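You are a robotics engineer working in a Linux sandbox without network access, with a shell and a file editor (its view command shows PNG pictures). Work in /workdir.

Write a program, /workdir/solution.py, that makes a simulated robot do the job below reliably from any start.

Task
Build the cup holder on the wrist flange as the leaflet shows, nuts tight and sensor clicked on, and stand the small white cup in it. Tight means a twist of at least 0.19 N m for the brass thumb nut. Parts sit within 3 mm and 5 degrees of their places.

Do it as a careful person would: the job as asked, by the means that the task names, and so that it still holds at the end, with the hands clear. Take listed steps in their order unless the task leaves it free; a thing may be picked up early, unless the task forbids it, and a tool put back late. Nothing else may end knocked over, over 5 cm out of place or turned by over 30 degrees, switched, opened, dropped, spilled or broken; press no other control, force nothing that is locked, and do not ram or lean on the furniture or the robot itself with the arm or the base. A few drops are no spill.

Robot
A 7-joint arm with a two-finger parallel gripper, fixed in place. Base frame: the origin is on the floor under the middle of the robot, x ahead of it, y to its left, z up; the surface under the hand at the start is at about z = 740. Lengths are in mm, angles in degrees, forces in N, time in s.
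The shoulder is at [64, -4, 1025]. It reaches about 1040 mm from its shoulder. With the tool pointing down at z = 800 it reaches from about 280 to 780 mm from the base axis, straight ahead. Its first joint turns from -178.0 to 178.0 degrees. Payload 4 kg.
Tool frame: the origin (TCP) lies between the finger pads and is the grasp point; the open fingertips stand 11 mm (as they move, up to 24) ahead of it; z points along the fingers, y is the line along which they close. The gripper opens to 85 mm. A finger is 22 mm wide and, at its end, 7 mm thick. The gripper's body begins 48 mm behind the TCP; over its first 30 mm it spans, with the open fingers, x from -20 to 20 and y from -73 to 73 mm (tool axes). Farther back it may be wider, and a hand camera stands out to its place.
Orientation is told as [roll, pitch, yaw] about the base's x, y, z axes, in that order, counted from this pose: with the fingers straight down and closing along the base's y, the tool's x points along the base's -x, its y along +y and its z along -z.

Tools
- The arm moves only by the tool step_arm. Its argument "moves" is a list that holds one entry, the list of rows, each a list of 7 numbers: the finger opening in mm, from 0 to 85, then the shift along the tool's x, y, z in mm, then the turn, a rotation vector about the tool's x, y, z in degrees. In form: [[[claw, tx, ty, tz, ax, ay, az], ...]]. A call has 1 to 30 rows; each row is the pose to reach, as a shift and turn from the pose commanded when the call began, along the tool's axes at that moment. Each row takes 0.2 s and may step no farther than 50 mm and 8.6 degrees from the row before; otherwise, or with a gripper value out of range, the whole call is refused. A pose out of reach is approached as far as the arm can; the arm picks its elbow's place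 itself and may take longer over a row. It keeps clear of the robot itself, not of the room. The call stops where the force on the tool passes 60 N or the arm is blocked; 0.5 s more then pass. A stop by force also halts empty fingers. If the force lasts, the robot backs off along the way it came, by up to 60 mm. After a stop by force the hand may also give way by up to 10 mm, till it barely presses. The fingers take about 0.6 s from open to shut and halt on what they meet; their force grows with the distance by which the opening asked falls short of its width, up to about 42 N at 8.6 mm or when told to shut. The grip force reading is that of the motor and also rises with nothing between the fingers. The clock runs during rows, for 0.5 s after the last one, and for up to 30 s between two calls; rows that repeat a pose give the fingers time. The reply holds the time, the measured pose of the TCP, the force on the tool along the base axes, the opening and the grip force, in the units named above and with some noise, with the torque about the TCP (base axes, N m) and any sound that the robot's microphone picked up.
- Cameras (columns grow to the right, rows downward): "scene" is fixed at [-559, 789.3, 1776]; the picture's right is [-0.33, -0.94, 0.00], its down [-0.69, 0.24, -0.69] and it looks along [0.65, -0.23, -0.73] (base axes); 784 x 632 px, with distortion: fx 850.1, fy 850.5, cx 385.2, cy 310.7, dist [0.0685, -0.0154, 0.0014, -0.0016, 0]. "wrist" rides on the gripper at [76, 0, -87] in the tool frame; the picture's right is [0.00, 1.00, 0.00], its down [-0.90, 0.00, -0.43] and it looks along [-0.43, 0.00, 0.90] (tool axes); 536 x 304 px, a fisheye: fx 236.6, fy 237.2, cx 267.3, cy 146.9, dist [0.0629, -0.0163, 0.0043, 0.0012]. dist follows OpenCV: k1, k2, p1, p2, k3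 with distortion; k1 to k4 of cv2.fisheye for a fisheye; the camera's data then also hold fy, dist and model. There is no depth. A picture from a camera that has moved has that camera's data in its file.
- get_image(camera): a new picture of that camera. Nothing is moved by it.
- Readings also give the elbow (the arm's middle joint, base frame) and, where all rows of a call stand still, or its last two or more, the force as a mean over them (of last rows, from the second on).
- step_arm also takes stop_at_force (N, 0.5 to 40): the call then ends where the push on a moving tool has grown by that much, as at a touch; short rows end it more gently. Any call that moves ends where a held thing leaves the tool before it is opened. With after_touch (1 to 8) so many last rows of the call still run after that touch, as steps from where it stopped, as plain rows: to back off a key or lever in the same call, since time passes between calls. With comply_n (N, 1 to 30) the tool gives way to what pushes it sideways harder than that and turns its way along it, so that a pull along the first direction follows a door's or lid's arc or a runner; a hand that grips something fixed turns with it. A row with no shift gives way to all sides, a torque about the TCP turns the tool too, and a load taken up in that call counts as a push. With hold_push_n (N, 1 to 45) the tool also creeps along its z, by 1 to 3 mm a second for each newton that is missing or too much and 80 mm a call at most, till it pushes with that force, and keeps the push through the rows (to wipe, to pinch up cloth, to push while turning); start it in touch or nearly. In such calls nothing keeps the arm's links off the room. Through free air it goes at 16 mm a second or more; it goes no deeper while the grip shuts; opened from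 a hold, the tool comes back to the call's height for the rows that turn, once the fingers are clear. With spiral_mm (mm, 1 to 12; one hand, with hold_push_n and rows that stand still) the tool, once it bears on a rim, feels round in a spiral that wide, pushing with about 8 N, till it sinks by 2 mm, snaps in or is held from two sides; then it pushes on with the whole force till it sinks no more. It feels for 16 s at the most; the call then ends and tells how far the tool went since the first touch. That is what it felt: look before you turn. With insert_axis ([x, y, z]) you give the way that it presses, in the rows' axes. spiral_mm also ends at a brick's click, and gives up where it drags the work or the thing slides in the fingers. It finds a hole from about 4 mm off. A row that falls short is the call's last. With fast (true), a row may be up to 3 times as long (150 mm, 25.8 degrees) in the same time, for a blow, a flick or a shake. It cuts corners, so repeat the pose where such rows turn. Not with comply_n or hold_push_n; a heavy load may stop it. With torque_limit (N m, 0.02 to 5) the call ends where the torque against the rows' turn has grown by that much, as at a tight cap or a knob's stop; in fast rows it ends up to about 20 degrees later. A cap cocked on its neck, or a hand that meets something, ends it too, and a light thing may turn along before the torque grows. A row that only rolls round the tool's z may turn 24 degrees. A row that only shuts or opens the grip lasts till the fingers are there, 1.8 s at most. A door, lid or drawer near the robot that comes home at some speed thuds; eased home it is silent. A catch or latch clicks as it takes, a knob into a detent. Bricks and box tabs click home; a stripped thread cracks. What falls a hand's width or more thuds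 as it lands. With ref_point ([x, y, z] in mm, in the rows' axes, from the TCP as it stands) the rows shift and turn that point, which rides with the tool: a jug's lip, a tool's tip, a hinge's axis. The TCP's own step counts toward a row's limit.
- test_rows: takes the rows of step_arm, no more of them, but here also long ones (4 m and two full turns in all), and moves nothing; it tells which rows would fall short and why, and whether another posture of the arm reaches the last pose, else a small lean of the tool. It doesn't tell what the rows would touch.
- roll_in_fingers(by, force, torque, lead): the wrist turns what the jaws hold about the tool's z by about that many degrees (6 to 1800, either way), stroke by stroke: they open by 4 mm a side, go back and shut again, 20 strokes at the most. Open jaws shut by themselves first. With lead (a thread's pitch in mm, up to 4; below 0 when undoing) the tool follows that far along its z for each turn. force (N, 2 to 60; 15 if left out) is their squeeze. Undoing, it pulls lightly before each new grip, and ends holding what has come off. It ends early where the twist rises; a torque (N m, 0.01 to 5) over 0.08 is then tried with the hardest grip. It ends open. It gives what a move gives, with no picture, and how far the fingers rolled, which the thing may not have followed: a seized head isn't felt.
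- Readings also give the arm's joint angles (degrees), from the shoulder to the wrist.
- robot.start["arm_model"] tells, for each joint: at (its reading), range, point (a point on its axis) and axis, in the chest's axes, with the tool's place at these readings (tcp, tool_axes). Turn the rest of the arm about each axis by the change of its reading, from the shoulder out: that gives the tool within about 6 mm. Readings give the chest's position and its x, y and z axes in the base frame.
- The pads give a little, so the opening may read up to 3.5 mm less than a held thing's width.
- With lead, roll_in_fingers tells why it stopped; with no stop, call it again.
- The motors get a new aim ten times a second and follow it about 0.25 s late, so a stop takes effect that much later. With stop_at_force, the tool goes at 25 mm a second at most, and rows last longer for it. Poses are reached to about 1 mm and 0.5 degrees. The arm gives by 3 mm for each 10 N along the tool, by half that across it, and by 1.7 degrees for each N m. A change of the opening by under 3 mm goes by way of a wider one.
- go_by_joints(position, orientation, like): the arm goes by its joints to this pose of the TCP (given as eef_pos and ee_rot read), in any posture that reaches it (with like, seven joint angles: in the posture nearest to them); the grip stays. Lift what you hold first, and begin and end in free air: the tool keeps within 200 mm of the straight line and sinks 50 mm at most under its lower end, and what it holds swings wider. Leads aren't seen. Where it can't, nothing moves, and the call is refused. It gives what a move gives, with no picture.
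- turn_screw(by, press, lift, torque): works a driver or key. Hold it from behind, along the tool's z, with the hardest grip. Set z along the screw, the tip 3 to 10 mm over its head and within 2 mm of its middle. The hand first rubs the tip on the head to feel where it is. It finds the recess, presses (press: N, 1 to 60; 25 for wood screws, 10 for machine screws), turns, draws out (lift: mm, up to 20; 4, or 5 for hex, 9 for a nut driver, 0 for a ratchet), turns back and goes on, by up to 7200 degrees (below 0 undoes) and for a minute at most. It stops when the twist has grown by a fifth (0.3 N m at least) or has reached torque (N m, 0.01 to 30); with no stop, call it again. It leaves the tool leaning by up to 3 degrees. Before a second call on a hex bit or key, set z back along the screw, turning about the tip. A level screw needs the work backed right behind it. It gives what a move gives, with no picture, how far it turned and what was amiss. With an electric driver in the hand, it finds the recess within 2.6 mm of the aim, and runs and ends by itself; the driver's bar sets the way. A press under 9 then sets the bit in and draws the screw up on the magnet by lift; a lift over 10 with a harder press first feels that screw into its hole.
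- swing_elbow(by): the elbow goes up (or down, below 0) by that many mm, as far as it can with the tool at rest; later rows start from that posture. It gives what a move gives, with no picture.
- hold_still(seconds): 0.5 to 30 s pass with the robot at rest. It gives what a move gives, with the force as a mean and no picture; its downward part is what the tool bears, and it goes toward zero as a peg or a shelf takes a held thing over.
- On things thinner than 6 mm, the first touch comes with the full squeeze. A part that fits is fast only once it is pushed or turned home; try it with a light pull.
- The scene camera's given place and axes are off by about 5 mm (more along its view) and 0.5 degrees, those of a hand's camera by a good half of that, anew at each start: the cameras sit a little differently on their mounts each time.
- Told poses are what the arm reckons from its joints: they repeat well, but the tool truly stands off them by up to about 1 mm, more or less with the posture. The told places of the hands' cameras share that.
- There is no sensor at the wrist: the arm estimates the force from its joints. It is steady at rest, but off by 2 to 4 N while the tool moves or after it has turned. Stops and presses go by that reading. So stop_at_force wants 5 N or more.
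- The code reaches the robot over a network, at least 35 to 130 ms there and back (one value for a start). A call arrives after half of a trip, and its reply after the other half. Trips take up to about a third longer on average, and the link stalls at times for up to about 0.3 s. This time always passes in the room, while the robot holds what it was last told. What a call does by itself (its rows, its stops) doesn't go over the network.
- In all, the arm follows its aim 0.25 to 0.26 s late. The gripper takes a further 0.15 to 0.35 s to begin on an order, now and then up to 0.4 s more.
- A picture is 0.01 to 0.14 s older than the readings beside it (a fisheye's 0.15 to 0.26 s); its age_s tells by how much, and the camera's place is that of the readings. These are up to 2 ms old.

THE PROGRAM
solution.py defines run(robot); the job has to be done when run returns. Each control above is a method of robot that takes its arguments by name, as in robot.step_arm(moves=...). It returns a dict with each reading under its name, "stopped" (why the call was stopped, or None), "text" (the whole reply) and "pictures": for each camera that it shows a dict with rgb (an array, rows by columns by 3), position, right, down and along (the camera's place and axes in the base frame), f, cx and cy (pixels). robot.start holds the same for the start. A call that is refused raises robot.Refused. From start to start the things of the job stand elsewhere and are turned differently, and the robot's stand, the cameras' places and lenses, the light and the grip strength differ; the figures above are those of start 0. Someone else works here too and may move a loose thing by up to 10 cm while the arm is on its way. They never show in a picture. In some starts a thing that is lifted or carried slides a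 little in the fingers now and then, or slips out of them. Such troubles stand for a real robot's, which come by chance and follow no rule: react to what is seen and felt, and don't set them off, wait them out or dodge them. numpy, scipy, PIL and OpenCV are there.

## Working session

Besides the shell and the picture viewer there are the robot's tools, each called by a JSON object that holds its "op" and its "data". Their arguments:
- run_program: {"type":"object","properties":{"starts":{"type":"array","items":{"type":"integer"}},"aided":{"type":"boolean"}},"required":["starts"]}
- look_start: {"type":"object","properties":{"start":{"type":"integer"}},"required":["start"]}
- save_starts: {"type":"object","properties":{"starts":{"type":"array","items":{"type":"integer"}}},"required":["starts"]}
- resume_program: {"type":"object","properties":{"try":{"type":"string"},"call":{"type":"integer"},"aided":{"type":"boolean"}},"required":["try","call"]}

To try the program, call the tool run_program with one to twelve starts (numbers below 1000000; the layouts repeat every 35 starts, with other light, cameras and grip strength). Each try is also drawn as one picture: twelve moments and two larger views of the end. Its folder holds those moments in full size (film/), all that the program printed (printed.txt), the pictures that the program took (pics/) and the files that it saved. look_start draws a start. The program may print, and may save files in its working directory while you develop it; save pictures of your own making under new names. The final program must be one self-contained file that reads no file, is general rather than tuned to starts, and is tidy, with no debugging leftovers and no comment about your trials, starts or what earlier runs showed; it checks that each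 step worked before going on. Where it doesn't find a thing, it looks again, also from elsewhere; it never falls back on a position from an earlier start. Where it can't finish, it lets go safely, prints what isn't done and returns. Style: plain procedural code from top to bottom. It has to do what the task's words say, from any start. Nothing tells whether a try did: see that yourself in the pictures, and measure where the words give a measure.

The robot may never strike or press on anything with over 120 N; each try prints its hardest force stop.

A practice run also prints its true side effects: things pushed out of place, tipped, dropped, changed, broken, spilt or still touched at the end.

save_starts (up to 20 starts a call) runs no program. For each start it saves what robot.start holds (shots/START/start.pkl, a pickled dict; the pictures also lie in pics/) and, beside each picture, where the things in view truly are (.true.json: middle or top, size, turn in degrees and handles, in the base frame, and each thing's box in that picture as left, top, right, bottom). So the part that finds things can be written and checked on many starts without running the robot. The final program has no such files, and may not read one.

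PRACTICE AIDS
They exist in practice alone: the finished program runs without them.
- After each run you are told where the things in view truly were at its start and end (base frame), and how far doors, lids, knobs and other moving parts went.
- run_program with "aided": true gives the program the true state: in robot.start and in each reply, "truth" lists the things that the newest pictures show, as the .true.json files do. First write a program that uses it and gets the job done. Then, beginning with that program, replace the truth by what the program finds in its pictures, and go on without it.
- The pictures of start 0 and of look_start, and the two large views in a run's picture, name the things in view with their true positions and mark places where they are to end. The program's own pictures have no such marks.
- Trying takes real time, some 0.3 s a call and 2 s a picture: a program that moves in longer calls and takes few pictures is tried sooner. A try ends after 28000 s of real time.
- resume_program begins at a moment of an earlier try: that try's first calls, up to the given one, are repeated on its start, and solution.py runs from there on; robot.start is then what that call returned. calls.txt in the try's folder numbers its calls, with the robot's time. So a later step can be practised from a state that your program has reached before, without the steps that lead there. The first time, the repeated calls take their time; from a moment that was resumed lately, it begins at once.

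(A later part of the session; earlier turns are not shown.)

```bash
cd /workdir && ls -la && wc -l src/*.py && cat build.sh ed.py && cat src/a_model.py
```

```text
total 224
drwxr-xr-x 11 agent agent  4096 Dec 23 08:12 .
drwxr-xr-x 22 root  root   4096 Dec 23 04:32 ..
drwxr-xr-x  2 agent agent  4096 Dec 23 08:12 __pycache__
-rw-r--r--  1 agent agent   936 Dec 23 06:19 body.py
-rwxr-xr-x  1 agent agent   282 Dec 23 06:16 build.sh
-rw-r--r--  1 agent agent  2166 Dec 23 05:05 devlib.py
-rw-r--r--  1 agent agent   385 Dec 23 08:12 ed.py
-rw-r--r--  1 agent agent  2943 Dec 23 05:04 efit.py
-rw-r--r--  1 agent agent  2121 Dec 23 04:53 geo.py
-rw-r--r--  1 agent agent  5722 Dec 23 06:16 layouts.pkl
-rw-r--r--  1 agent agent   398 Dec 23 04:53 mont.py
-rw-r--r--  1 agent agent   462 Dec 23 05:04 par0.pkl
drwxr-xr-x  2 agent agent  4096 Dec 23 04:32 pics
drwxr-xr-x 49 agent agent  4096 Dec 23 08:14 runs
drwxr-xr-x 37 agent agent  4096 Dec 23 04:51 shots
-rw-r--r--  1 agent agent 54303 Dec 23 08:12 solution.py
drwxr-xr-x  2 agent agent  4096 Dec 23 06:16 src
drwxr-xr-x  2 agent agent  4096 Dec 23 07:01 src_v1
drwxr-xr-x  2 agent agent  4096 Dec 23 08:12 src_v2
drwxr-xr-x  3 agent agent  4096 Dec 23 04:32 start0
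-rw-r--r--  1 agent agent  1564 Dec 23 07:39 summ.py
-rw-r--r--  1 agent agent   760 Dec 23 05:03 t1.py
-rw-r--r--  1 agent agent  1031 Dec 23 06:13 t10.py
-rw-r--r--  1 agent agent  1375 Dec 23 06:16 t11.py
-rw-r--r--  1 agent agent  1513 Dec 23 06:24 t12.out
-rw-r--r--  1 agent agent  2566 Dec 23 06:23 t12.py
-rw-r--r--  1 agent agent  1368 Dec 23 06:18 t13.py
-rw-r--r--  1 agent agent   829 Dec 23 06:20 t14.py
-rw-r--r--  1 agent agent   695 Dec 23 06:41 t15.py
-rw-r--r--  1 agent agent  1983 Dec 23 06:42 t16.py
-rw-r--r--  1 agent agent  1028 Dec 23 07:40 t17.py
-rw-r--r--  1 agent agent   961 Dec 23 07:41 t18.py
-rw-r--r--  1 agent agent   958 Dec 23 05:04 t2.py
-rw-r--r--  1 agent agent  2661 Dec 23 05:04 t3.py
-rw-r--r--  1 agent agent   258 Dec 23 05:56 t4.py
-rw-r--r--  1 agent agent  1163 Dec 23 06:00 t5.py
-rw-r--r--  1 agent agent   784 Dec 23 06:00 t6.py
-rw-r--r--  1 agent agent  1641 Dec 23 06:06 t7.py
-rw-r--r--  1 agent agent   676 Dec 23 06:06 t8.py
-rw-r--r--  1 agent agent  1565 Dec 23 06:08 t9.py
drwxr-xr-x  2 agent agent  4096 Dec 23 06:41 v
-rw-r--r--  1 agent agent  1304 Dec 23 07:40 vis.py
  247 src/a_model.py
  172 src/b_vision.py
  184 src/c_motion.py
  462 src/d_work.py
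   47 src/z_dev.py
 1112 total
#!/bin/bash
cd /workdir/src
if [ "$1" = final ]; then cat a_model.py b_vision.py c_motion.py d_work.py | grep -v '#DEV$' > ../solution.py; else cat a_model.py b_vision.py c_motion.py d_work.py z_dev.py > ../solution.py; fi
cd ..; python -m py_compile solution.py; wc -l solution.py
def sub(path, old, new, count=1):
    s=open(path).read()
    assert old in s, (path, old)
    open(path,'w').write(s.replace(old,new,count))
def span(path, start, end, new):
    s=open(path).read()
    i=s.index(start); j=s.index(end,i) if end else len(s)
    open(path,'w').write(s[:i]+new+s[j:])
A,B,C,D,Z=['src/%s.py'%n for n in ('a_model','b_vision','c_motion','d_work','z_dev')]
"""Builds the cup holder on the tool stand's flange and stands the cup in it.

Lengths are in mm, angles in degrees. A pose is (x, y, z, roll, pitch, yaw) in the base frame. A thing's
origin is the middle of its underside; the hand's is the TCP, with all angles 0 when it points down.
"""
import itertools

import cv2
import numpy as np
from scipy.optimize import least_squares
from scipy.spatial.transform import Rotation

TABLE = 740.0
TIGHT = 0.19
DOWN = np.diag([-1.0, 1.0, -1.0])
UP = np.array([0.0, 0.0, 1.0])

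state = {}
places = {}
mounted = []


# ---------------------------------------------------------------- geometry

def axes(pose):
    (ca, cb, cc), (sa, sb, sc) = heading(pose[3:]).tolist()
    return np.array([[cb * cc, sa * sb * cc - ca * sc, ca * sb * cc + sa * sc],
                     [cb * sc, sa * sb * sc + ca * cc, ca * sb * sc - sa * cc],
                     [-sb, sa * cb, ca * cb]])


def pose_of(point, matrix):
    angles = np.arctan2([matrix[2, 1], -matrix[2, 0], matrix[1, 0]],
                        [matrix[2, 2], np.hypot(matrix[0, 0], matrix[1, 0]), matrix[0, 0]])
    return np.concatenate([point, np.degrees(angles)])


def put(pose, points):
    return np.asarray(points) @ axes(pose).T + pose[:3]


def compose(pose, local):
    return pose_of(put(pose, local[:3]), axes(pose) @ axes(local))


def inverse(pose):
    return pose_of(-axes(pose).T @ pose[:3], axes(pose).T)


def upright(x, y, z, yaw=0.0):
    return np.array([x, y, z, 0, 0, yaw], float)


def raised(pose, height):
    return pose + upright(0, 0, height)


def heading(angle):
    return np.array([np.cos(np.radians(angle)), np.sin(np.radians(angle))])


def bearing(vector):
    return np.degrees(np.arctan2(vector[1], vector[0]))


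def wrap(angle):
    return (angle + 180) % 360 - 180


def apart(a, b):
    return np.hypot(a[0] - b[0], a[1] - b[1])


def ring(radius, z, x=0.0, y=0.0, n=24):
    return np.c_[(radius * heading(np.arange(n) * 360 / n)).T + [x, y], np.full(n, z)]


def line(start, end, n):
    return np.linspace(start, end, 2 * n + 1)[1::2]


def frame(half_x, half_y, z, n=8):
    corners = [(half_x, -half_y, z), (half_x, half_y, z), (-half_x, half_y, z), (-half_x, -half_y, z)]
    return np.vstack([line(corners[i - 1], corners[i], n) for i in range(4)])


def slab(x0, x1, y0, y1, z, gap=6):
    xs, ys = (np.linspace(a, b, int((b - a) / gap) + 2) for a, b in ((x0, x1), (y0, y1)))
    return np.array(list(itertools.product(xs, ys, [z])))


def disc(radius, z, x=0.0):
    return np.vstack([ring(r, z, x, n=int(r * 1.5) + 6) for r in np.arange(radius, 0, -7)])


def lathe(profile):
    """Points on the skin of a round thing."""
    corners = np.array([(1, profile[0][1])] + profile + [(1, profile[-1][1])], float)
    steps = np.vstack([np.linspace(a, b, int(apart(a, b) / 7) + 2)[1:] for a, b in zip(corners, corners[1:])])
    return np.vstack([ring(radius, z, n=4 * int(radius / 3 + 1)) for radius, z in steps])


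def on_board(points):
    """Points of the leaflet's leaning board, given across it and up it."""
    points = np.asarray(points, float)
    return points[:, :1] * [1, 0, 0] + points[:, 1:2] * [0, 0.454, 0.891]


# ---------------------------------------------------------------- models of the things
# An edge sample is: point, tangent, a face's normal, and the range of that normal's cosine to the
# line of sight in which the edge shows.

def edge(points, tangents, normals=UP, shows=(0.05, 2)):
    return np.hstack([points] + [np.broadcast_to(a, (len(points), len(np.atleast_2d(a)[0])))
                                 for a in (tangents, normals, shows)])


def rim(radius, z, x=0.0, y=0.0, n=32):
    return edge(ring(radius, z, x, y, n), np.cross(UP, ring(1, 0, n=n)))


def foot(radius, z, x=0.0, n=32):
    return edge(ring(radius, z, x, n=n), np.cross(UP, ring(1, 0, n=n)), ring(1, 0, n=n), (0.15, 2))


def flanks(radius, heights):
    return np.vstack([edge(ring(radius, z, n=72), UP, ring(1, 0, n=72), (-0.045, 0.045)) for z in heights])


def ledge(start, end, top, bottom=None, n=8):
    """A straight upper edge, with the thing to its left, and the edge at its foot."""
    along = np.r_[np.subtract(end, start), 0] / apart(start, end)
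    samples = edge(line((*start, top), (*end, top), n), along)
    if bottom is None:
        return samples
    return np.vstack([samples, edge(line((*start, bottom), (*end, bottom), n), along, np.cross(along, UP), (0.15, 2))])


def ledges(half_x, half_y, top, bottom=None, n=10, corner=4):
    x, y, u, v = half_x, half_y, half_x - corner, half_y - corner
    sides = [((x, -v), (x, v)), ((u, y), (-u, y)), ((-x, v), (-x, -v)), ((-u, -y), (u, -y))]
    return np.vstack([ledge(a, b, top, bottom, n) for a, b in sides])


ARM_EDGES = np.vstack([
    ledges(28, 42, 12, 0), rim(6.5, 12, n=16), rim(3.4, 12, y=30, n=12), rim(3.4, 12, y=-30, n=12),
    rim(35, 8, 92, n=40), rim(27.25, 8, 92, n=40), foot(35, 0, 92)])
ARM_EDGES = ARM_EDGES[(abs(ARM_EDGES[:, 0] - 44) > 17) | (abs(ARM_EDGES[:, 1]) > 14)]

EDGES = {
    'stand': np.vstack([rim(45, 80, n=64), rim(6.25, 80), ledges(60, 60, 7.5, n=14)]),
    'pin': np.vstack([rim(4.8, 40, n=20), foot(5.6, 0.5, n=20), flanks(5.9, (5, 11, 17, 23, 29, 35))]),
    'spacer': np.vstack([ledges(42, 28, 12, 0), rim(6.6, 12, n=16), rim(3.5, 12, 30, n=12), rim(3.5, 12, -30, n=12)]),
    'arm': ARM_EDGES,
    'nut': np.vstack([rim(12.25, 14.6), rim(3, 14.6, n=16), foot(12.25, 4.6)]),
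    'sensor': np.vstack([rim(7, 22, n=20), foot(8, 0, n=20), flanks(8, (4, 8, 12, 16))]),
    'liner': np.vstack([rim(29.8, 24, n=40), rim(23.5, 24, n=40)]),
    'cup': rim(28.5, 54.5, n=48),
}

# How a thing looks: (cue, weight, points at which the cue is read).
LOOKS = {
    'stand': [('edge', 0.7, ring(45, 80, n=32)), ('edge', 0.7, frame(60, 60, 7)), ('edge', 0.3, ring(6, 80, n=8)),
              ('edge', 0.2, line((-28, -51, 7), (28, -51, 7), 8)), ('edge', -0.8, ring(18, 80, n=12)),
              ('edge', -0.8, frame(72, 72, 7))],
    'leaflet': [('light', 1, on_board(line((-200, 9), (200, 9), 16))),
                ('light', -1, line((-200, -12, 8), (200, -12, 8), 16)),
                ('light', 1, on_board(list(itertools.product((-203, 203), (9, 60, 120))))),
                ('light', -1, on_board(list(itertools.product((-220, 220), (9, 60, 120))))),
                ('edge', 1, on_board(line((-200, 60), (200, 60), 24))),
                ('edge', -1, line((-200, -20, 8), (200, -20, 8), 16))],
    'block': [('edge', 1, frame(25, 25, 16, 5)), ('edge', 0.3, ring(6, 16, n=8)),
              ('edge', -0.7, ring(16, 16, n=12)), ('edge', -0.7, frame(36, 36, 16, 5))],
    'arm': [('cream', 0.5, frame(21, 36, 10, 5)), ('cream', 0.5, ring(31, 10, 92, n=16)),
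            ('cream', -0.3, ring(19, 10, 92, n=10)), ('cream', -0.3, ring(43, 10, 92, n=16)[np.r_[0:7, 10:16]]),
            ('cream', -0.4, frame(36, 50, 10, 4))],
    'spacer': [('dark', 1, frame(36, 22, 12, 6)), ('dark', -1.5, frame(52, 38, 12, 6)),
               ('edge', 0.5, frame(42, 28, 12, 6)), ('edge', -0.5, frame(52, 38, 12, 6))],
    'cup': [('cream', 0.6, ring(17, 60, n=12)), ('cream', 0.4, ring(7, 72, n=6)), ('cream', -1, ring(36, 54, n=16)),
            ('edge', 0.6, ring(27, 54)), ('edge', -0.6, ring(38, 54))],
    'liner': [('blue', 1, ring(27, 24)), ('blue', -1, ring(39, 24))],
    'nut': [('gleam', 1.2, ring(8, 14, n=12)), ('gleam', -0.4, ring(18, 8, n=16)), ('brass', -1, ring(18, 8, n=16)),
            ('brass', -0.2, ring(1, 14, n=1))],
    'sensor': [('orange', 0.5, ring(4, 8, n=6)), ('orange', 0.5, ring(5, 18, n=6)), ('orange', -1, ring(16, 8, n=12))],
    'pin': [('brass', 1, np.vstack([ring(2, z, n=4) for z in (8, 18, 34)])), ('brass', -1.6, ring(12, 18, n=16))],
}
YAWS = {'spacer': range(0, 180, 5), 'arm': range(0, 360, 4), 'block': range(0, 90, 6)}

# The round parts' outlines as (radius, height), and the rolls at which they can rest, upright first.
PROFILES = {'pin': [(6, 0), (6, 40)], 'nut': [(6, 0), (6, 4.6), (12.25, 4.6), (12.25, 14.6)],
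            'sensor': [(8, 0), (8, 22)], 'liner': [(26, 0), (26.3, 14), (29.8, 14), (29.8, 24)],
            'cup': [(19.5, 0), (27, 53), (28.5, 53), (28.5, 54.5), (24, 55), (17, 68), (2, 81)]}
ROLLS = {'pin': (0, 90, 180), 'nut': (0, 90, 180), 'sensor': (0, 90, 180), 'liner': (0, 75, 180), 'cup': (0, 81)}

# The surfaces that the hand has to keep clear of.
SOLIDS = {
    'stand': np.vstack([slab(-60, 60, -60, 60, 8), ring(72, 11, n=8)[1::2], ring(28, 40), ring(45, 68, n=48),
                        disc(45, 80)]
                       + [ring(3, z, y=y, n=4) for y in (-30, 30) for z in (98, 117)]),
    'leaflet': on_board(slab(-215, 215, 0, 300, 0, 16)),
    'block': slab(-25, 25, -25, 25, 16),
    'arm': np.vstack([slab(-28, 28, -42, 42, 12), slab(28, 60, -12, 12, 12), ring(35, 8, 92, n=40),
                      ring(28, 8, 92, n=32), ring(35, 0, 92, n=40), ring(2, 20, 44.5, n=4)]),
    'spacer': slab(-42, 42, -28, 28, 12),
    **{kind: lathe(profile) for kind, profile in PROFILES.items()},
}


def kind_of(name):
    return name.split()[-1]


def solid(name):
    return put(places[name], SOLIDS[kind_of(name)])


def resting(kind, point, roll, yaw):
    """The pose of a thing that rests on the table at that roll."""
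    pose = np.array([point[0], point[1], 0, roll, 0, yaw], float)
    return raised(pose, TABLE - put(pose, SOLIDS[kind])[:, 2].min())


def roll_of(name):
    return min(ROLLS.get(kind_of(name), [0]), key=lambda roll: abs(wrap(places[name][3] - roll)))


def fingertip(opening):
    """How far the fingertips stand ahead of the TCP."""
    return np.sqrt(56.7 ** 2 - (opening / 2 - 5.4) ** 2) - 32.2


def finger_boxes(opening):
    """The pad, its joint and the links of one finger, as (low corner, high corner) in tool axes."""
    tip, y = fingertip(opening), opening / 2
    outer = max(y + 31, 67)
    return np.array([[(-11, y, tip - 38), (11, y + 8, tip)],
                     [(-14, y, tip - 55), (14, y + 31, tip - 38)],
                     [(-20, y - 5, tip - 72), (20, (y + 31 + outer) / 2, tip - 53)],
                     [(-20, 0, -104), (20, outer, min(tip - 72, -48))]])


# Half of the gripper's body, its socket, the camera with its bracket and housing, and the wrist.
HAND_BOXES = np.array([[(-38, 0, -220), (38, 38, -103)], [(-54, 0, -122), (0, 18, -84)],
                       [(62, 0, -116), (98, 14, -83)], [(0, 0, -128), (70, 10, -105)],
                       [(0, 0, -165), (77, 50, -142)], [(-55, 0, -370), (55, 55, -220)]], float)
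```

```bash
cd /workdir && cat src/b_vision.py
```

```text
# ---------------------------------------------------------------- vision

def camera(view, mount=None):
    """Place and axes of the wrist camera, corrected for the way it sits on its mount."""
    mount = state['mount'] if mount is None else mount
    matrix = view['axes'] @ Rotation.from_rotvec(mount[3:], degrees=True).as_matrix()
    return view['position'] + view['axes'] @ mount[:3], matrix


def project(view, points, mount=None):
    position, matrix = camera(view, mount)
    local = (points - position) @ matrix
    radius = np.hypot(local[..., 0], local[..., 1]) + 1e-9
    angle = np.minimum(np.arctan2(radius, local[..., 2]), 1.5)
    scale = angle * np.polyval([*view['dist'][::-1], 1], angle ** 2) / radius
    return local[..., :2] * scale[..., None] * [view['f'], view['fy']] + [view['cx'], view['cy']]


def sample(image, pixels):
    pixels = np.atleast_2d(pixels).astype(np.float32)
    return cv2.remap(image, np.atleast_2d(pixels[..., 0]), np.atleast_2d(pixels[..., 1]), cv2.INTER_LINEAR)


def make_view(picture, hand, opening):
    u, _, v = np.linalg.svd(np.array([picture[key] for key in ('right', 'down', 'along')], float).T)
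    return dict(picture, axes=u @ v, rgb=picture['rgb'].astype(np.float32), hand=hand, opening=opening)


def ramp(value, zero, one):
    return np.clip((value - zero) / (one - zero), 0, 1)


def cues(view):
    """Maps of colour, lightness and edges, all taken against the table's own colour."""
    if 'cues' not in view:
        image = (cv2.GaussianBlur(view['rgb'], (0, 0), 0.7) + 2) / state['table colour']
        red, green, blue = cv2.split(image.astype(np.float32))
        warmth = (red - blue) / (red + blue)
        hue = (red - green) / np.maximum(red - blue, 0.01)
        light = np.log((red + green + blue) / 3)
        slope = np.hypot(cv2.Sobel(light, -1, 1, 0), cv2.Sobel(light, -1, 0, 1)) / 8
        brass = ramp(warmth, 0.14, 0.3) * ramp(hue, 0.52, 0.42)
        glare = ramp(view['rgb'][..., :2].min(axis=2), 225, 245) * ramp(light - cv2.blur(light, (31, 31)), 0, 0.08)
        view['cues'] = {
            'brass': brass,
            'gleam': np.maximum(brass, 0.8 * glare),
            'orange': ramp(warmth, 0.12, 0.3) * ramp(hue, 0.42, 0.52),
            'blue': ramp(warmth, -0.1, -0.3),
            'dark': ramp(light, -0.08, -0.5) * ramp(abs(warmth), 0.25, 0.1),
            'cream': 0.6 * ramp(warmth, 0.02, 0.11) * ramp(warmth, 0.36, 0.26) + np.clip(2 * light, -0.3, 0.7),
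            'light': np.clip(3 * light, -0.6, 1.5),
            'edge': cv2.GaussianBlur(slope ** 2 / (slope ** 2 + 0.02 ** 2), (0, 0), 1.0)}
    return view['cues']


def open_sight(view, screens=()):
    """A map that is 1 where neither the fingers nor one of the named things stand in the picture."""
    rows, columns = np.indices(view['rgb'].shape[:2])
    sight = (np.hypot(columns - view['cx'], rows - view['cy']) < 1.08 * view['f']).astype(np.float32)
    bodies = []
    for box, side in itertools.product(finger_boxes(view['opening']), (-1, 1)):
        corners = np.array(list(itertools.product(*(box + [[-1], [1]]).T))) * [1, side, 1]
        bodies.append(put(view['hand'], corners @ DOWN))
    for name in screens:
        points = solid(name)
        bodies.append(points[points[:, 2] > TABLE + 30] if name == 'stand' else points)
    for points in bodies:
        cv2.fillConvexPoly(sight, cv2.convexHull(project(view, points).astype(np.int32)), 0)
    return cv2.erode(sight, np.ones((3, 3), np.uint8))


def mosaic(views, sights, cue, origin, size, step, z):
    """A cue's mean over the views on a square grid at height z; nearer views count for more."""
    coarse = (np.arange(size // 4) * 4 + 1.5) * step
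    points = np.dstack(np.meshgrid(origin[0] + coarse, origin[1] + coarse) + (np.full((len(coarse),) * 2, z),))
    total, weight = 0, 0.02
    for view, sight in zip(views, sights):
        pixels = cv2.resize(project(view, points).astype(np.float32), (size, size))
        nearness = (350 / np.linalg.norm(points - view['position'], axis=2)) ** 4
        share = sample(sight, pixels) * cv2.resize(nearness.astype(np.float32), (size, size))
        total, weight = total + share * sample(cues(view)[cue], pixels), weight + share
    return total / weight


def search(kind, views, centre, half, screens=(), taken=(), yaws=None):
    """The pose round the centre that looks most like the thing, and how much so (about 0 to 1)."""
    looks = LOOKS[kind]
    span = max(abs(points[:, :2]).max() for _, _, points in looks)
    step = 2 if span < 45 else 3 if span < 150 else 5
    margin, inner = int(span * 1.42 / step) + 3, int(half / step / 2) * 4 + 4
    size = (inner + 2 * margin + 3) // 4 * 4
    corner = np.array(centre[:2]) - inner // 2 * step
    sights = [open_sight(view, screens) for view in views]
    layers = {(cue, z): mosaic(views, sights, cue, corner - margin * step, size, step, centre[2] + z)
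              for cue, z in {(cue, z) for cue, _, points in looks for z in points[:, 2]}}
    barred = np.zeros((inner, inner), np.float32)
    for points in taken:
        cv2.fillConvexPoly(barred, cv2.convexHull(((points[:, :2] - corner) / step).astype(np.int32)), 9)
    best = (-9, None)
    for yaw in YAWS.get(kind, [0]) if yaws is None else yaws:
        score = -barred
        for cue, weight, points in looks:
            cells = np.rint(put(upright(0, 0, 0, yaw), points)[:, :2] / step).astype(int) + margin
            score = score + weight / len(points) * sum(layers[cue, z][j:j + inner, i:i + inner]
                                                       for (i, j), z in zip(cells, points[:, 2]))
        j, i = np.unravel_index(np.argmax(cv2.GaussianBlur(score, (0, 0), 0.8)), score.shape)
        if score[j, i] > best[0]:
            best = (score[j, i], upright(*(corner + step * np.array([i, j])), centre[2], yaw))
    return best[1], best[0]


def find_edges(view, sight, samples, pose, mount, reach):
    """For the edge samples in sight: their points, the nearest picture edge, its normal and a weight."""
    points, matrix = put(pose, samples[:, :3]), axes(pose)
    ray = camera(view, mount)[0] - points
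    ray = ray @ matrix / np.linalg.norm(ray, axis=1, keepdims=True)
    across = np.linalg.norm(np.cross(ray, samples[:, 3:6]), axis=1) + 1e-9
    facing = (samples[:, 6:9] * ray).sum(1) / across
    pixels = project(view, points, mount)
    shown = (across > 0.15) & (facing > samples[:, 9]) & (facing < samples[:, 10]) & (sample(sight, pixels)[0] > 0.9)
    along = project(view, points + 0.1 * samples[:, 3:6] @ matrix.T, mount) - pixels
    along /= np.linalg.norm(along, axis=1, keepdims=True) + 1e-9
    normal = along[:, ::-1] * [1, -1]
    offsets = np.arange(-reach - 1, reach + 1.01, 0.25)
    profile = sum(sample(view['rgb'], (pixels + k * along)[:, None] + offsets[:, None] * normal[:, None])
                  for k in (-1, 0, 1)) / 3
    slope = np.linalg.norm(profile[:, 6:] - profile[:, :-6], axis=2)
    before, here, after, offsets = slope[:, :-2], slope[:, 1:-1], slope[:, 2:], offsets[4:-4]
    peaks = here * (here >= before) * (here > after)
    pick = np.arange(len(points)), np.argmax(peaks * np.exp(-0.5 * (offsets / reach) ** 2), axis=1)
    bend = before[pick] - 2 * here[pick] + after[pick] - 1e-6
    offset = offsets[pick[1]] + 0.25 * np.clip(0.5 * (before[pick] - after[pick]) / bend, -1, 1)
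    found = pixels + offset[:, None] * normal
    return samples[shown, :3], found[shown], normal[shown], ramp(peaks[pick], 6, 36)[shown] ** 0.5


def fit(samples, views, pose, slack, screens=(), reaches=(4, 3, 2, 1.5, 1.5), mount_slack=np.zeros(6)):
    """Moves a model onto the pictures' edges. The slack tells how free each number of its pose is, in
    its own axes. Gives the pose, the camera's mount and the share of the edges in sight that agree."""
    slack = np.r_[slack, mount_slack].astype(float)
    sights = [open_sight(view, screens) for view in views]

    def unpack(values):
        change = np.zeros(12)
        change[slack > 0] = values
        return compose(pose, change[:6]), state['mount'] + change[6:]

    def misses(values):
        moved, mount = unpack(values)
        return np.concatenate([((project(view, put(moved, points), mount) - pixels) * normal).sum(1) * weight
                               for view, (points, pixels, normal, weight) in zip(views, found)])

    def costs(values):
        scaled = misses(values) / (reach / 4)
        return np.r_[np.sign(scaled) * np.sqrt(np.log1p(scaled ** 2)) * reach / 4, 0.7 * values / slack[slack > 0]]

    values = np.zeros(np.count_nonzero(slack))
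    for reach in reaches:
        found = [find_edges(view, sight, samples, *unpack(values), reach) for view, sight in zip(views, sights)]
        values = least_squares(costs, values, max_nfev=8).x
    weights = np.concatenate([f[3] for f in found])
    agree = (weights > 0.3) & (abs(misses(values)) < 0.7 * weights)
    return *unpack(values), agree.sum() / max(len(agree), 12)


def table_colour(views, centre):
    points = put(upright(*centre[:2], TABLE), slab(-200, 200, -200, 200, 0, 8))
    pixels = [project(view, points) for view in views]
    colours = [sample(view['rgb'], at)[0][sample(open_sight(view), at)[0] > 0.9] for view, at in zip(views, pixels)]
    return np.median(np.vstack(colours), axis=0) + 2
```

```bash
cd /workdir && cat src/c_motion.py
```

```text
# ---------------------------------------------------------------- motion

class Trouble(Exception):
    """A step did not work as it should."""


def hand():
    return np.r_[state['reading']['eef_pos'], state['reading']['ee_rot']]


def near(a, b, distance, angle):
    return np.linalg.norm(a[:3] - b[:3]) < distance and abs(wrap(a[3:] - b[3:])).max() < angle


def note(reply, aim=None):
    """Keeps the reply, and follows the pose that the arm was last told, which rows count from."""
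    state['reading'] = reply
    if aim is None or not near(aim, hand(), 2, 2):
        state['aim'], state['free moves'] = hand(), 0
    else:
        state['free moves'] += 1
        state['aim'] = compose(aim, compose(inverse(aim), hand()) * max(1 / state['free moves'], 0.15))
    dev_reply(reply)  #DEV
    return reply


def rows_for(poses):
    steps = [compose(inverse(state['aim']), pose) for pose in poses]
    return [[[float(state['opening']), *(DOWN @ step[:3]).tolist(),
              *(DOWN @ Rotation.from_matrix(axes(step)).as_rotvec(degrees=True)).tolist()] for step in steps]]


def follow(poses, **options):
    """Runs through the poses. Gives True where a touch ended the move early."""
    for first in range(0, len(poses), 20):
        chunk = poses[first:first + 20]
        reply = state['robot'].step_arm(moves=rows_for(chunk), **options)
        note(reply, None if reply['stopped'] else chunk[-1])
        check_hold()
        if reply['stopped'] and options:
            return True
        if reply['stopped'] or 'out of reach' in reply['text'] and not near(hand(), chunk[-1], 3, 2):
            raise Trouble('the arm did not get through (%s)' % (reply['stopped'] or 'out of reach'))
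    return False


def between(start, end, pace):
    turn = Rotation.from_matrix(axes(start).T @ axes(end)).as_rotvec()
    count = int(max(np.linalg.norm(end[:3] - start[:3]) / pace, np.degrees(np.linalg.norm(turn)) / 8)) + 1
    return [pose_of(start[:3] + share * (end - start)[:3], axes(start) @ Rotation.from_rotvec(share * turn).as_matrix())
            for share in np.arange(1, count + 1) / count]


def move(*poses, pace=30):
    starts = (state['aim'],) + poses
    follow([row for start, end in zip(starts, poses) for row in between(start, end, pace)])


def feel(pose, pace=2.5, force=6):
    """Goes slowly to the pose. Gives True where the hand touched something first."""
    return follow(between(state['aim'], pose, pace), stop_at_force=force)


def press(force, **options):
    """Bears straight down with that force. Gives the reply's text."""
    reply = note(state['robot'].step_arm(moves=rows_for([state['aim']] * 8), hold_push_n=force, **options))
    check_hold()
    return reply['text']


def grip(opening):
    """Sets the fingers and gives the width that they come to."""
    state['opening'] = opening
    return note(state['robot'].step_arm(moves=rows_for([state['aim']] * 2)), state['aim'])['width']


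def check_hold():
    if state['held'] and (state['reading']['width'] < state['held']['width'] - 2.5
                          or 'left' in str(state['reading']['stopped'])):
        name, state['held'] = state['held']['name'], None
        places[name] = upright(*hand()[:2], TABLE)
        raise Trouble('the %s slipped out of the fingers' % name)


def look():
    note(state['robot'].hold_still(seconds=0.5), state['aim'])
    reply = state['robot'].get_image(camera='wrist')
    dev_picture(reply)  #DEV
    return make_view(reply['pictures']['wrist'], hand(), state['reading']['width'])


def backed(pose, distance):
    """The hand's pose, drawn back along its fingers."""
    return compose(pose, upright(0, 0, distance))


def safe_height():
    """The TCP's height at which the fingers and what they hold pass over everything."""
    top = TABLE + (195 if 'cup' in mounted else 150)
    held = state['held']
    return top + max(27, np.linalg.norm(held['pose'][[1, 2]]) + 5 if held else 0)


def over(pose):
    return raised(pose, max(safe_height() - pose[2], 0))


def from_shoulder(pose):
    offset = pose[:2] - state['shoulder'][:2]
    return np.hypot(*offset), bearing(offset)


def arm_strain(pose):
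    """How awkward the pose and the one over it are for the arm; infinite where they are beyond it."""
    wrists = [backed(pose, 309.5), backed(over(pose), 309.5)]
    radius, azimuth = from_shoulder(wrists[0])
    stretch = max(np.linalg.norm(wrist[:3] - state['shoulder']) for wrist in wrists)
    roll = abs(wrap(180 + pose[5] - azimuth))
    outward = radius - from_shoulder(pose)[0]
    if stretch > 728 or radius < 230 or roll > 170 - abs(pose[4]):
        return np.inf
    return roll / 10 + max(roll - 140, 0) + max(stretch - 700, 0) + max(outward, 0) / 8


def route(target):
    """Poses that swing the hand round the shoulder to the target, near enough to pass the leaflet,
    and turn it the way that the last joint has room for."""
    start = state['aim']
    (radius, azimuth), (end_radius, end_azimuth) = from_shoulder(start), from_shoulder(target)
    swing, joint = wrap(end_azimuth - azimuth), state['reading']['joint angles'][6]
    turn = wrap(joint + target[5] - start[5] - swing) - joint + swing
    first = np.r_[radius, azimuth, start[2:]]
    last = np.r_[end_radius, azimuth + swing, target[2:5], start[5] + turn]
    stops = [first, last]
    if abs(swing) > 8 or abs(turn) > 60 and max(abs(start[4]), abs(target[4])) > 5:
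        stops[1:1] = [np.r_[min(stop[0], 620), stop[1:3], 0, 0, stop[5]] for stop in stops]
    poses = []
    for a, b in zip(stops, stops[1:]):
        change = abs(b - a)
        length = np.linalg.norm([change[0], np.radians(change[1]) * max(a[0], b[0]), change[2]])
        for stop in np.linspace(a, b, int(max(length / 40, np.linalg.norm(change[3:]) / 8) + 0.99) + 1)[1:]:
            poses.append(np.r_[state['shoulder'][:2] + stop[0] * heading(stop[1]), stop[2:]])
    return poses + [target]


def in_reach(poses):
    few = poses[:-1][::max(3, len(poses) // 25 + 1)] + poses[-1:]
    reply = state['robot'].test_rows(moves=rows_for(few))
    dev_log('test', reply['text'][:200]) if 'fall short' in reply['text'] else None  #DEV
    return 'fall short' not in reply['text']


def go_elbow_up(target):
    azimuth = from_shoulder(target)[1]
    posture = [azimuth, 30, 0, 70, 0, 80, wrap(180 + target[5] - azimuth)]
    try:
        reply = state['robot'].go_by_joints(position=target[:3].tolist(), orientation=wrap(target[3:]).tolist(),
                                            like=[float(angle) for angle in posture])
    except state['robot'].Refused as refusal:
        raise Trouble('the arm finds no way (%s)' % refusal)
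    state['free moves'] = 9
    if note(reply, target)['stopped']:
        raise Trouble('the arm did not get through (%s)' % reply['stopped'])
    check_hold()


def rise():
    if state['aim'][2] < safe_height() - 3:
        move(over(state['aim']))


def travel(target):
    rise()
    if not in_reach(route(target)):
        high = [upright(*(state['shoulder'][:2] + np.clip(radius, 330, 560) * heading(azimuth)), TABLE + 260, pose[5])
                for pose in (state['aim'], target) for radius, azimuth in [from_shoulder(pose)]]
        if in_reach(route(high[0])):
            follow(route(high[0]))
        go_elbow_up(high[1])
        if not in_reach(route(target)):
            go_elbow_up(target)
    follow(route(target))
```

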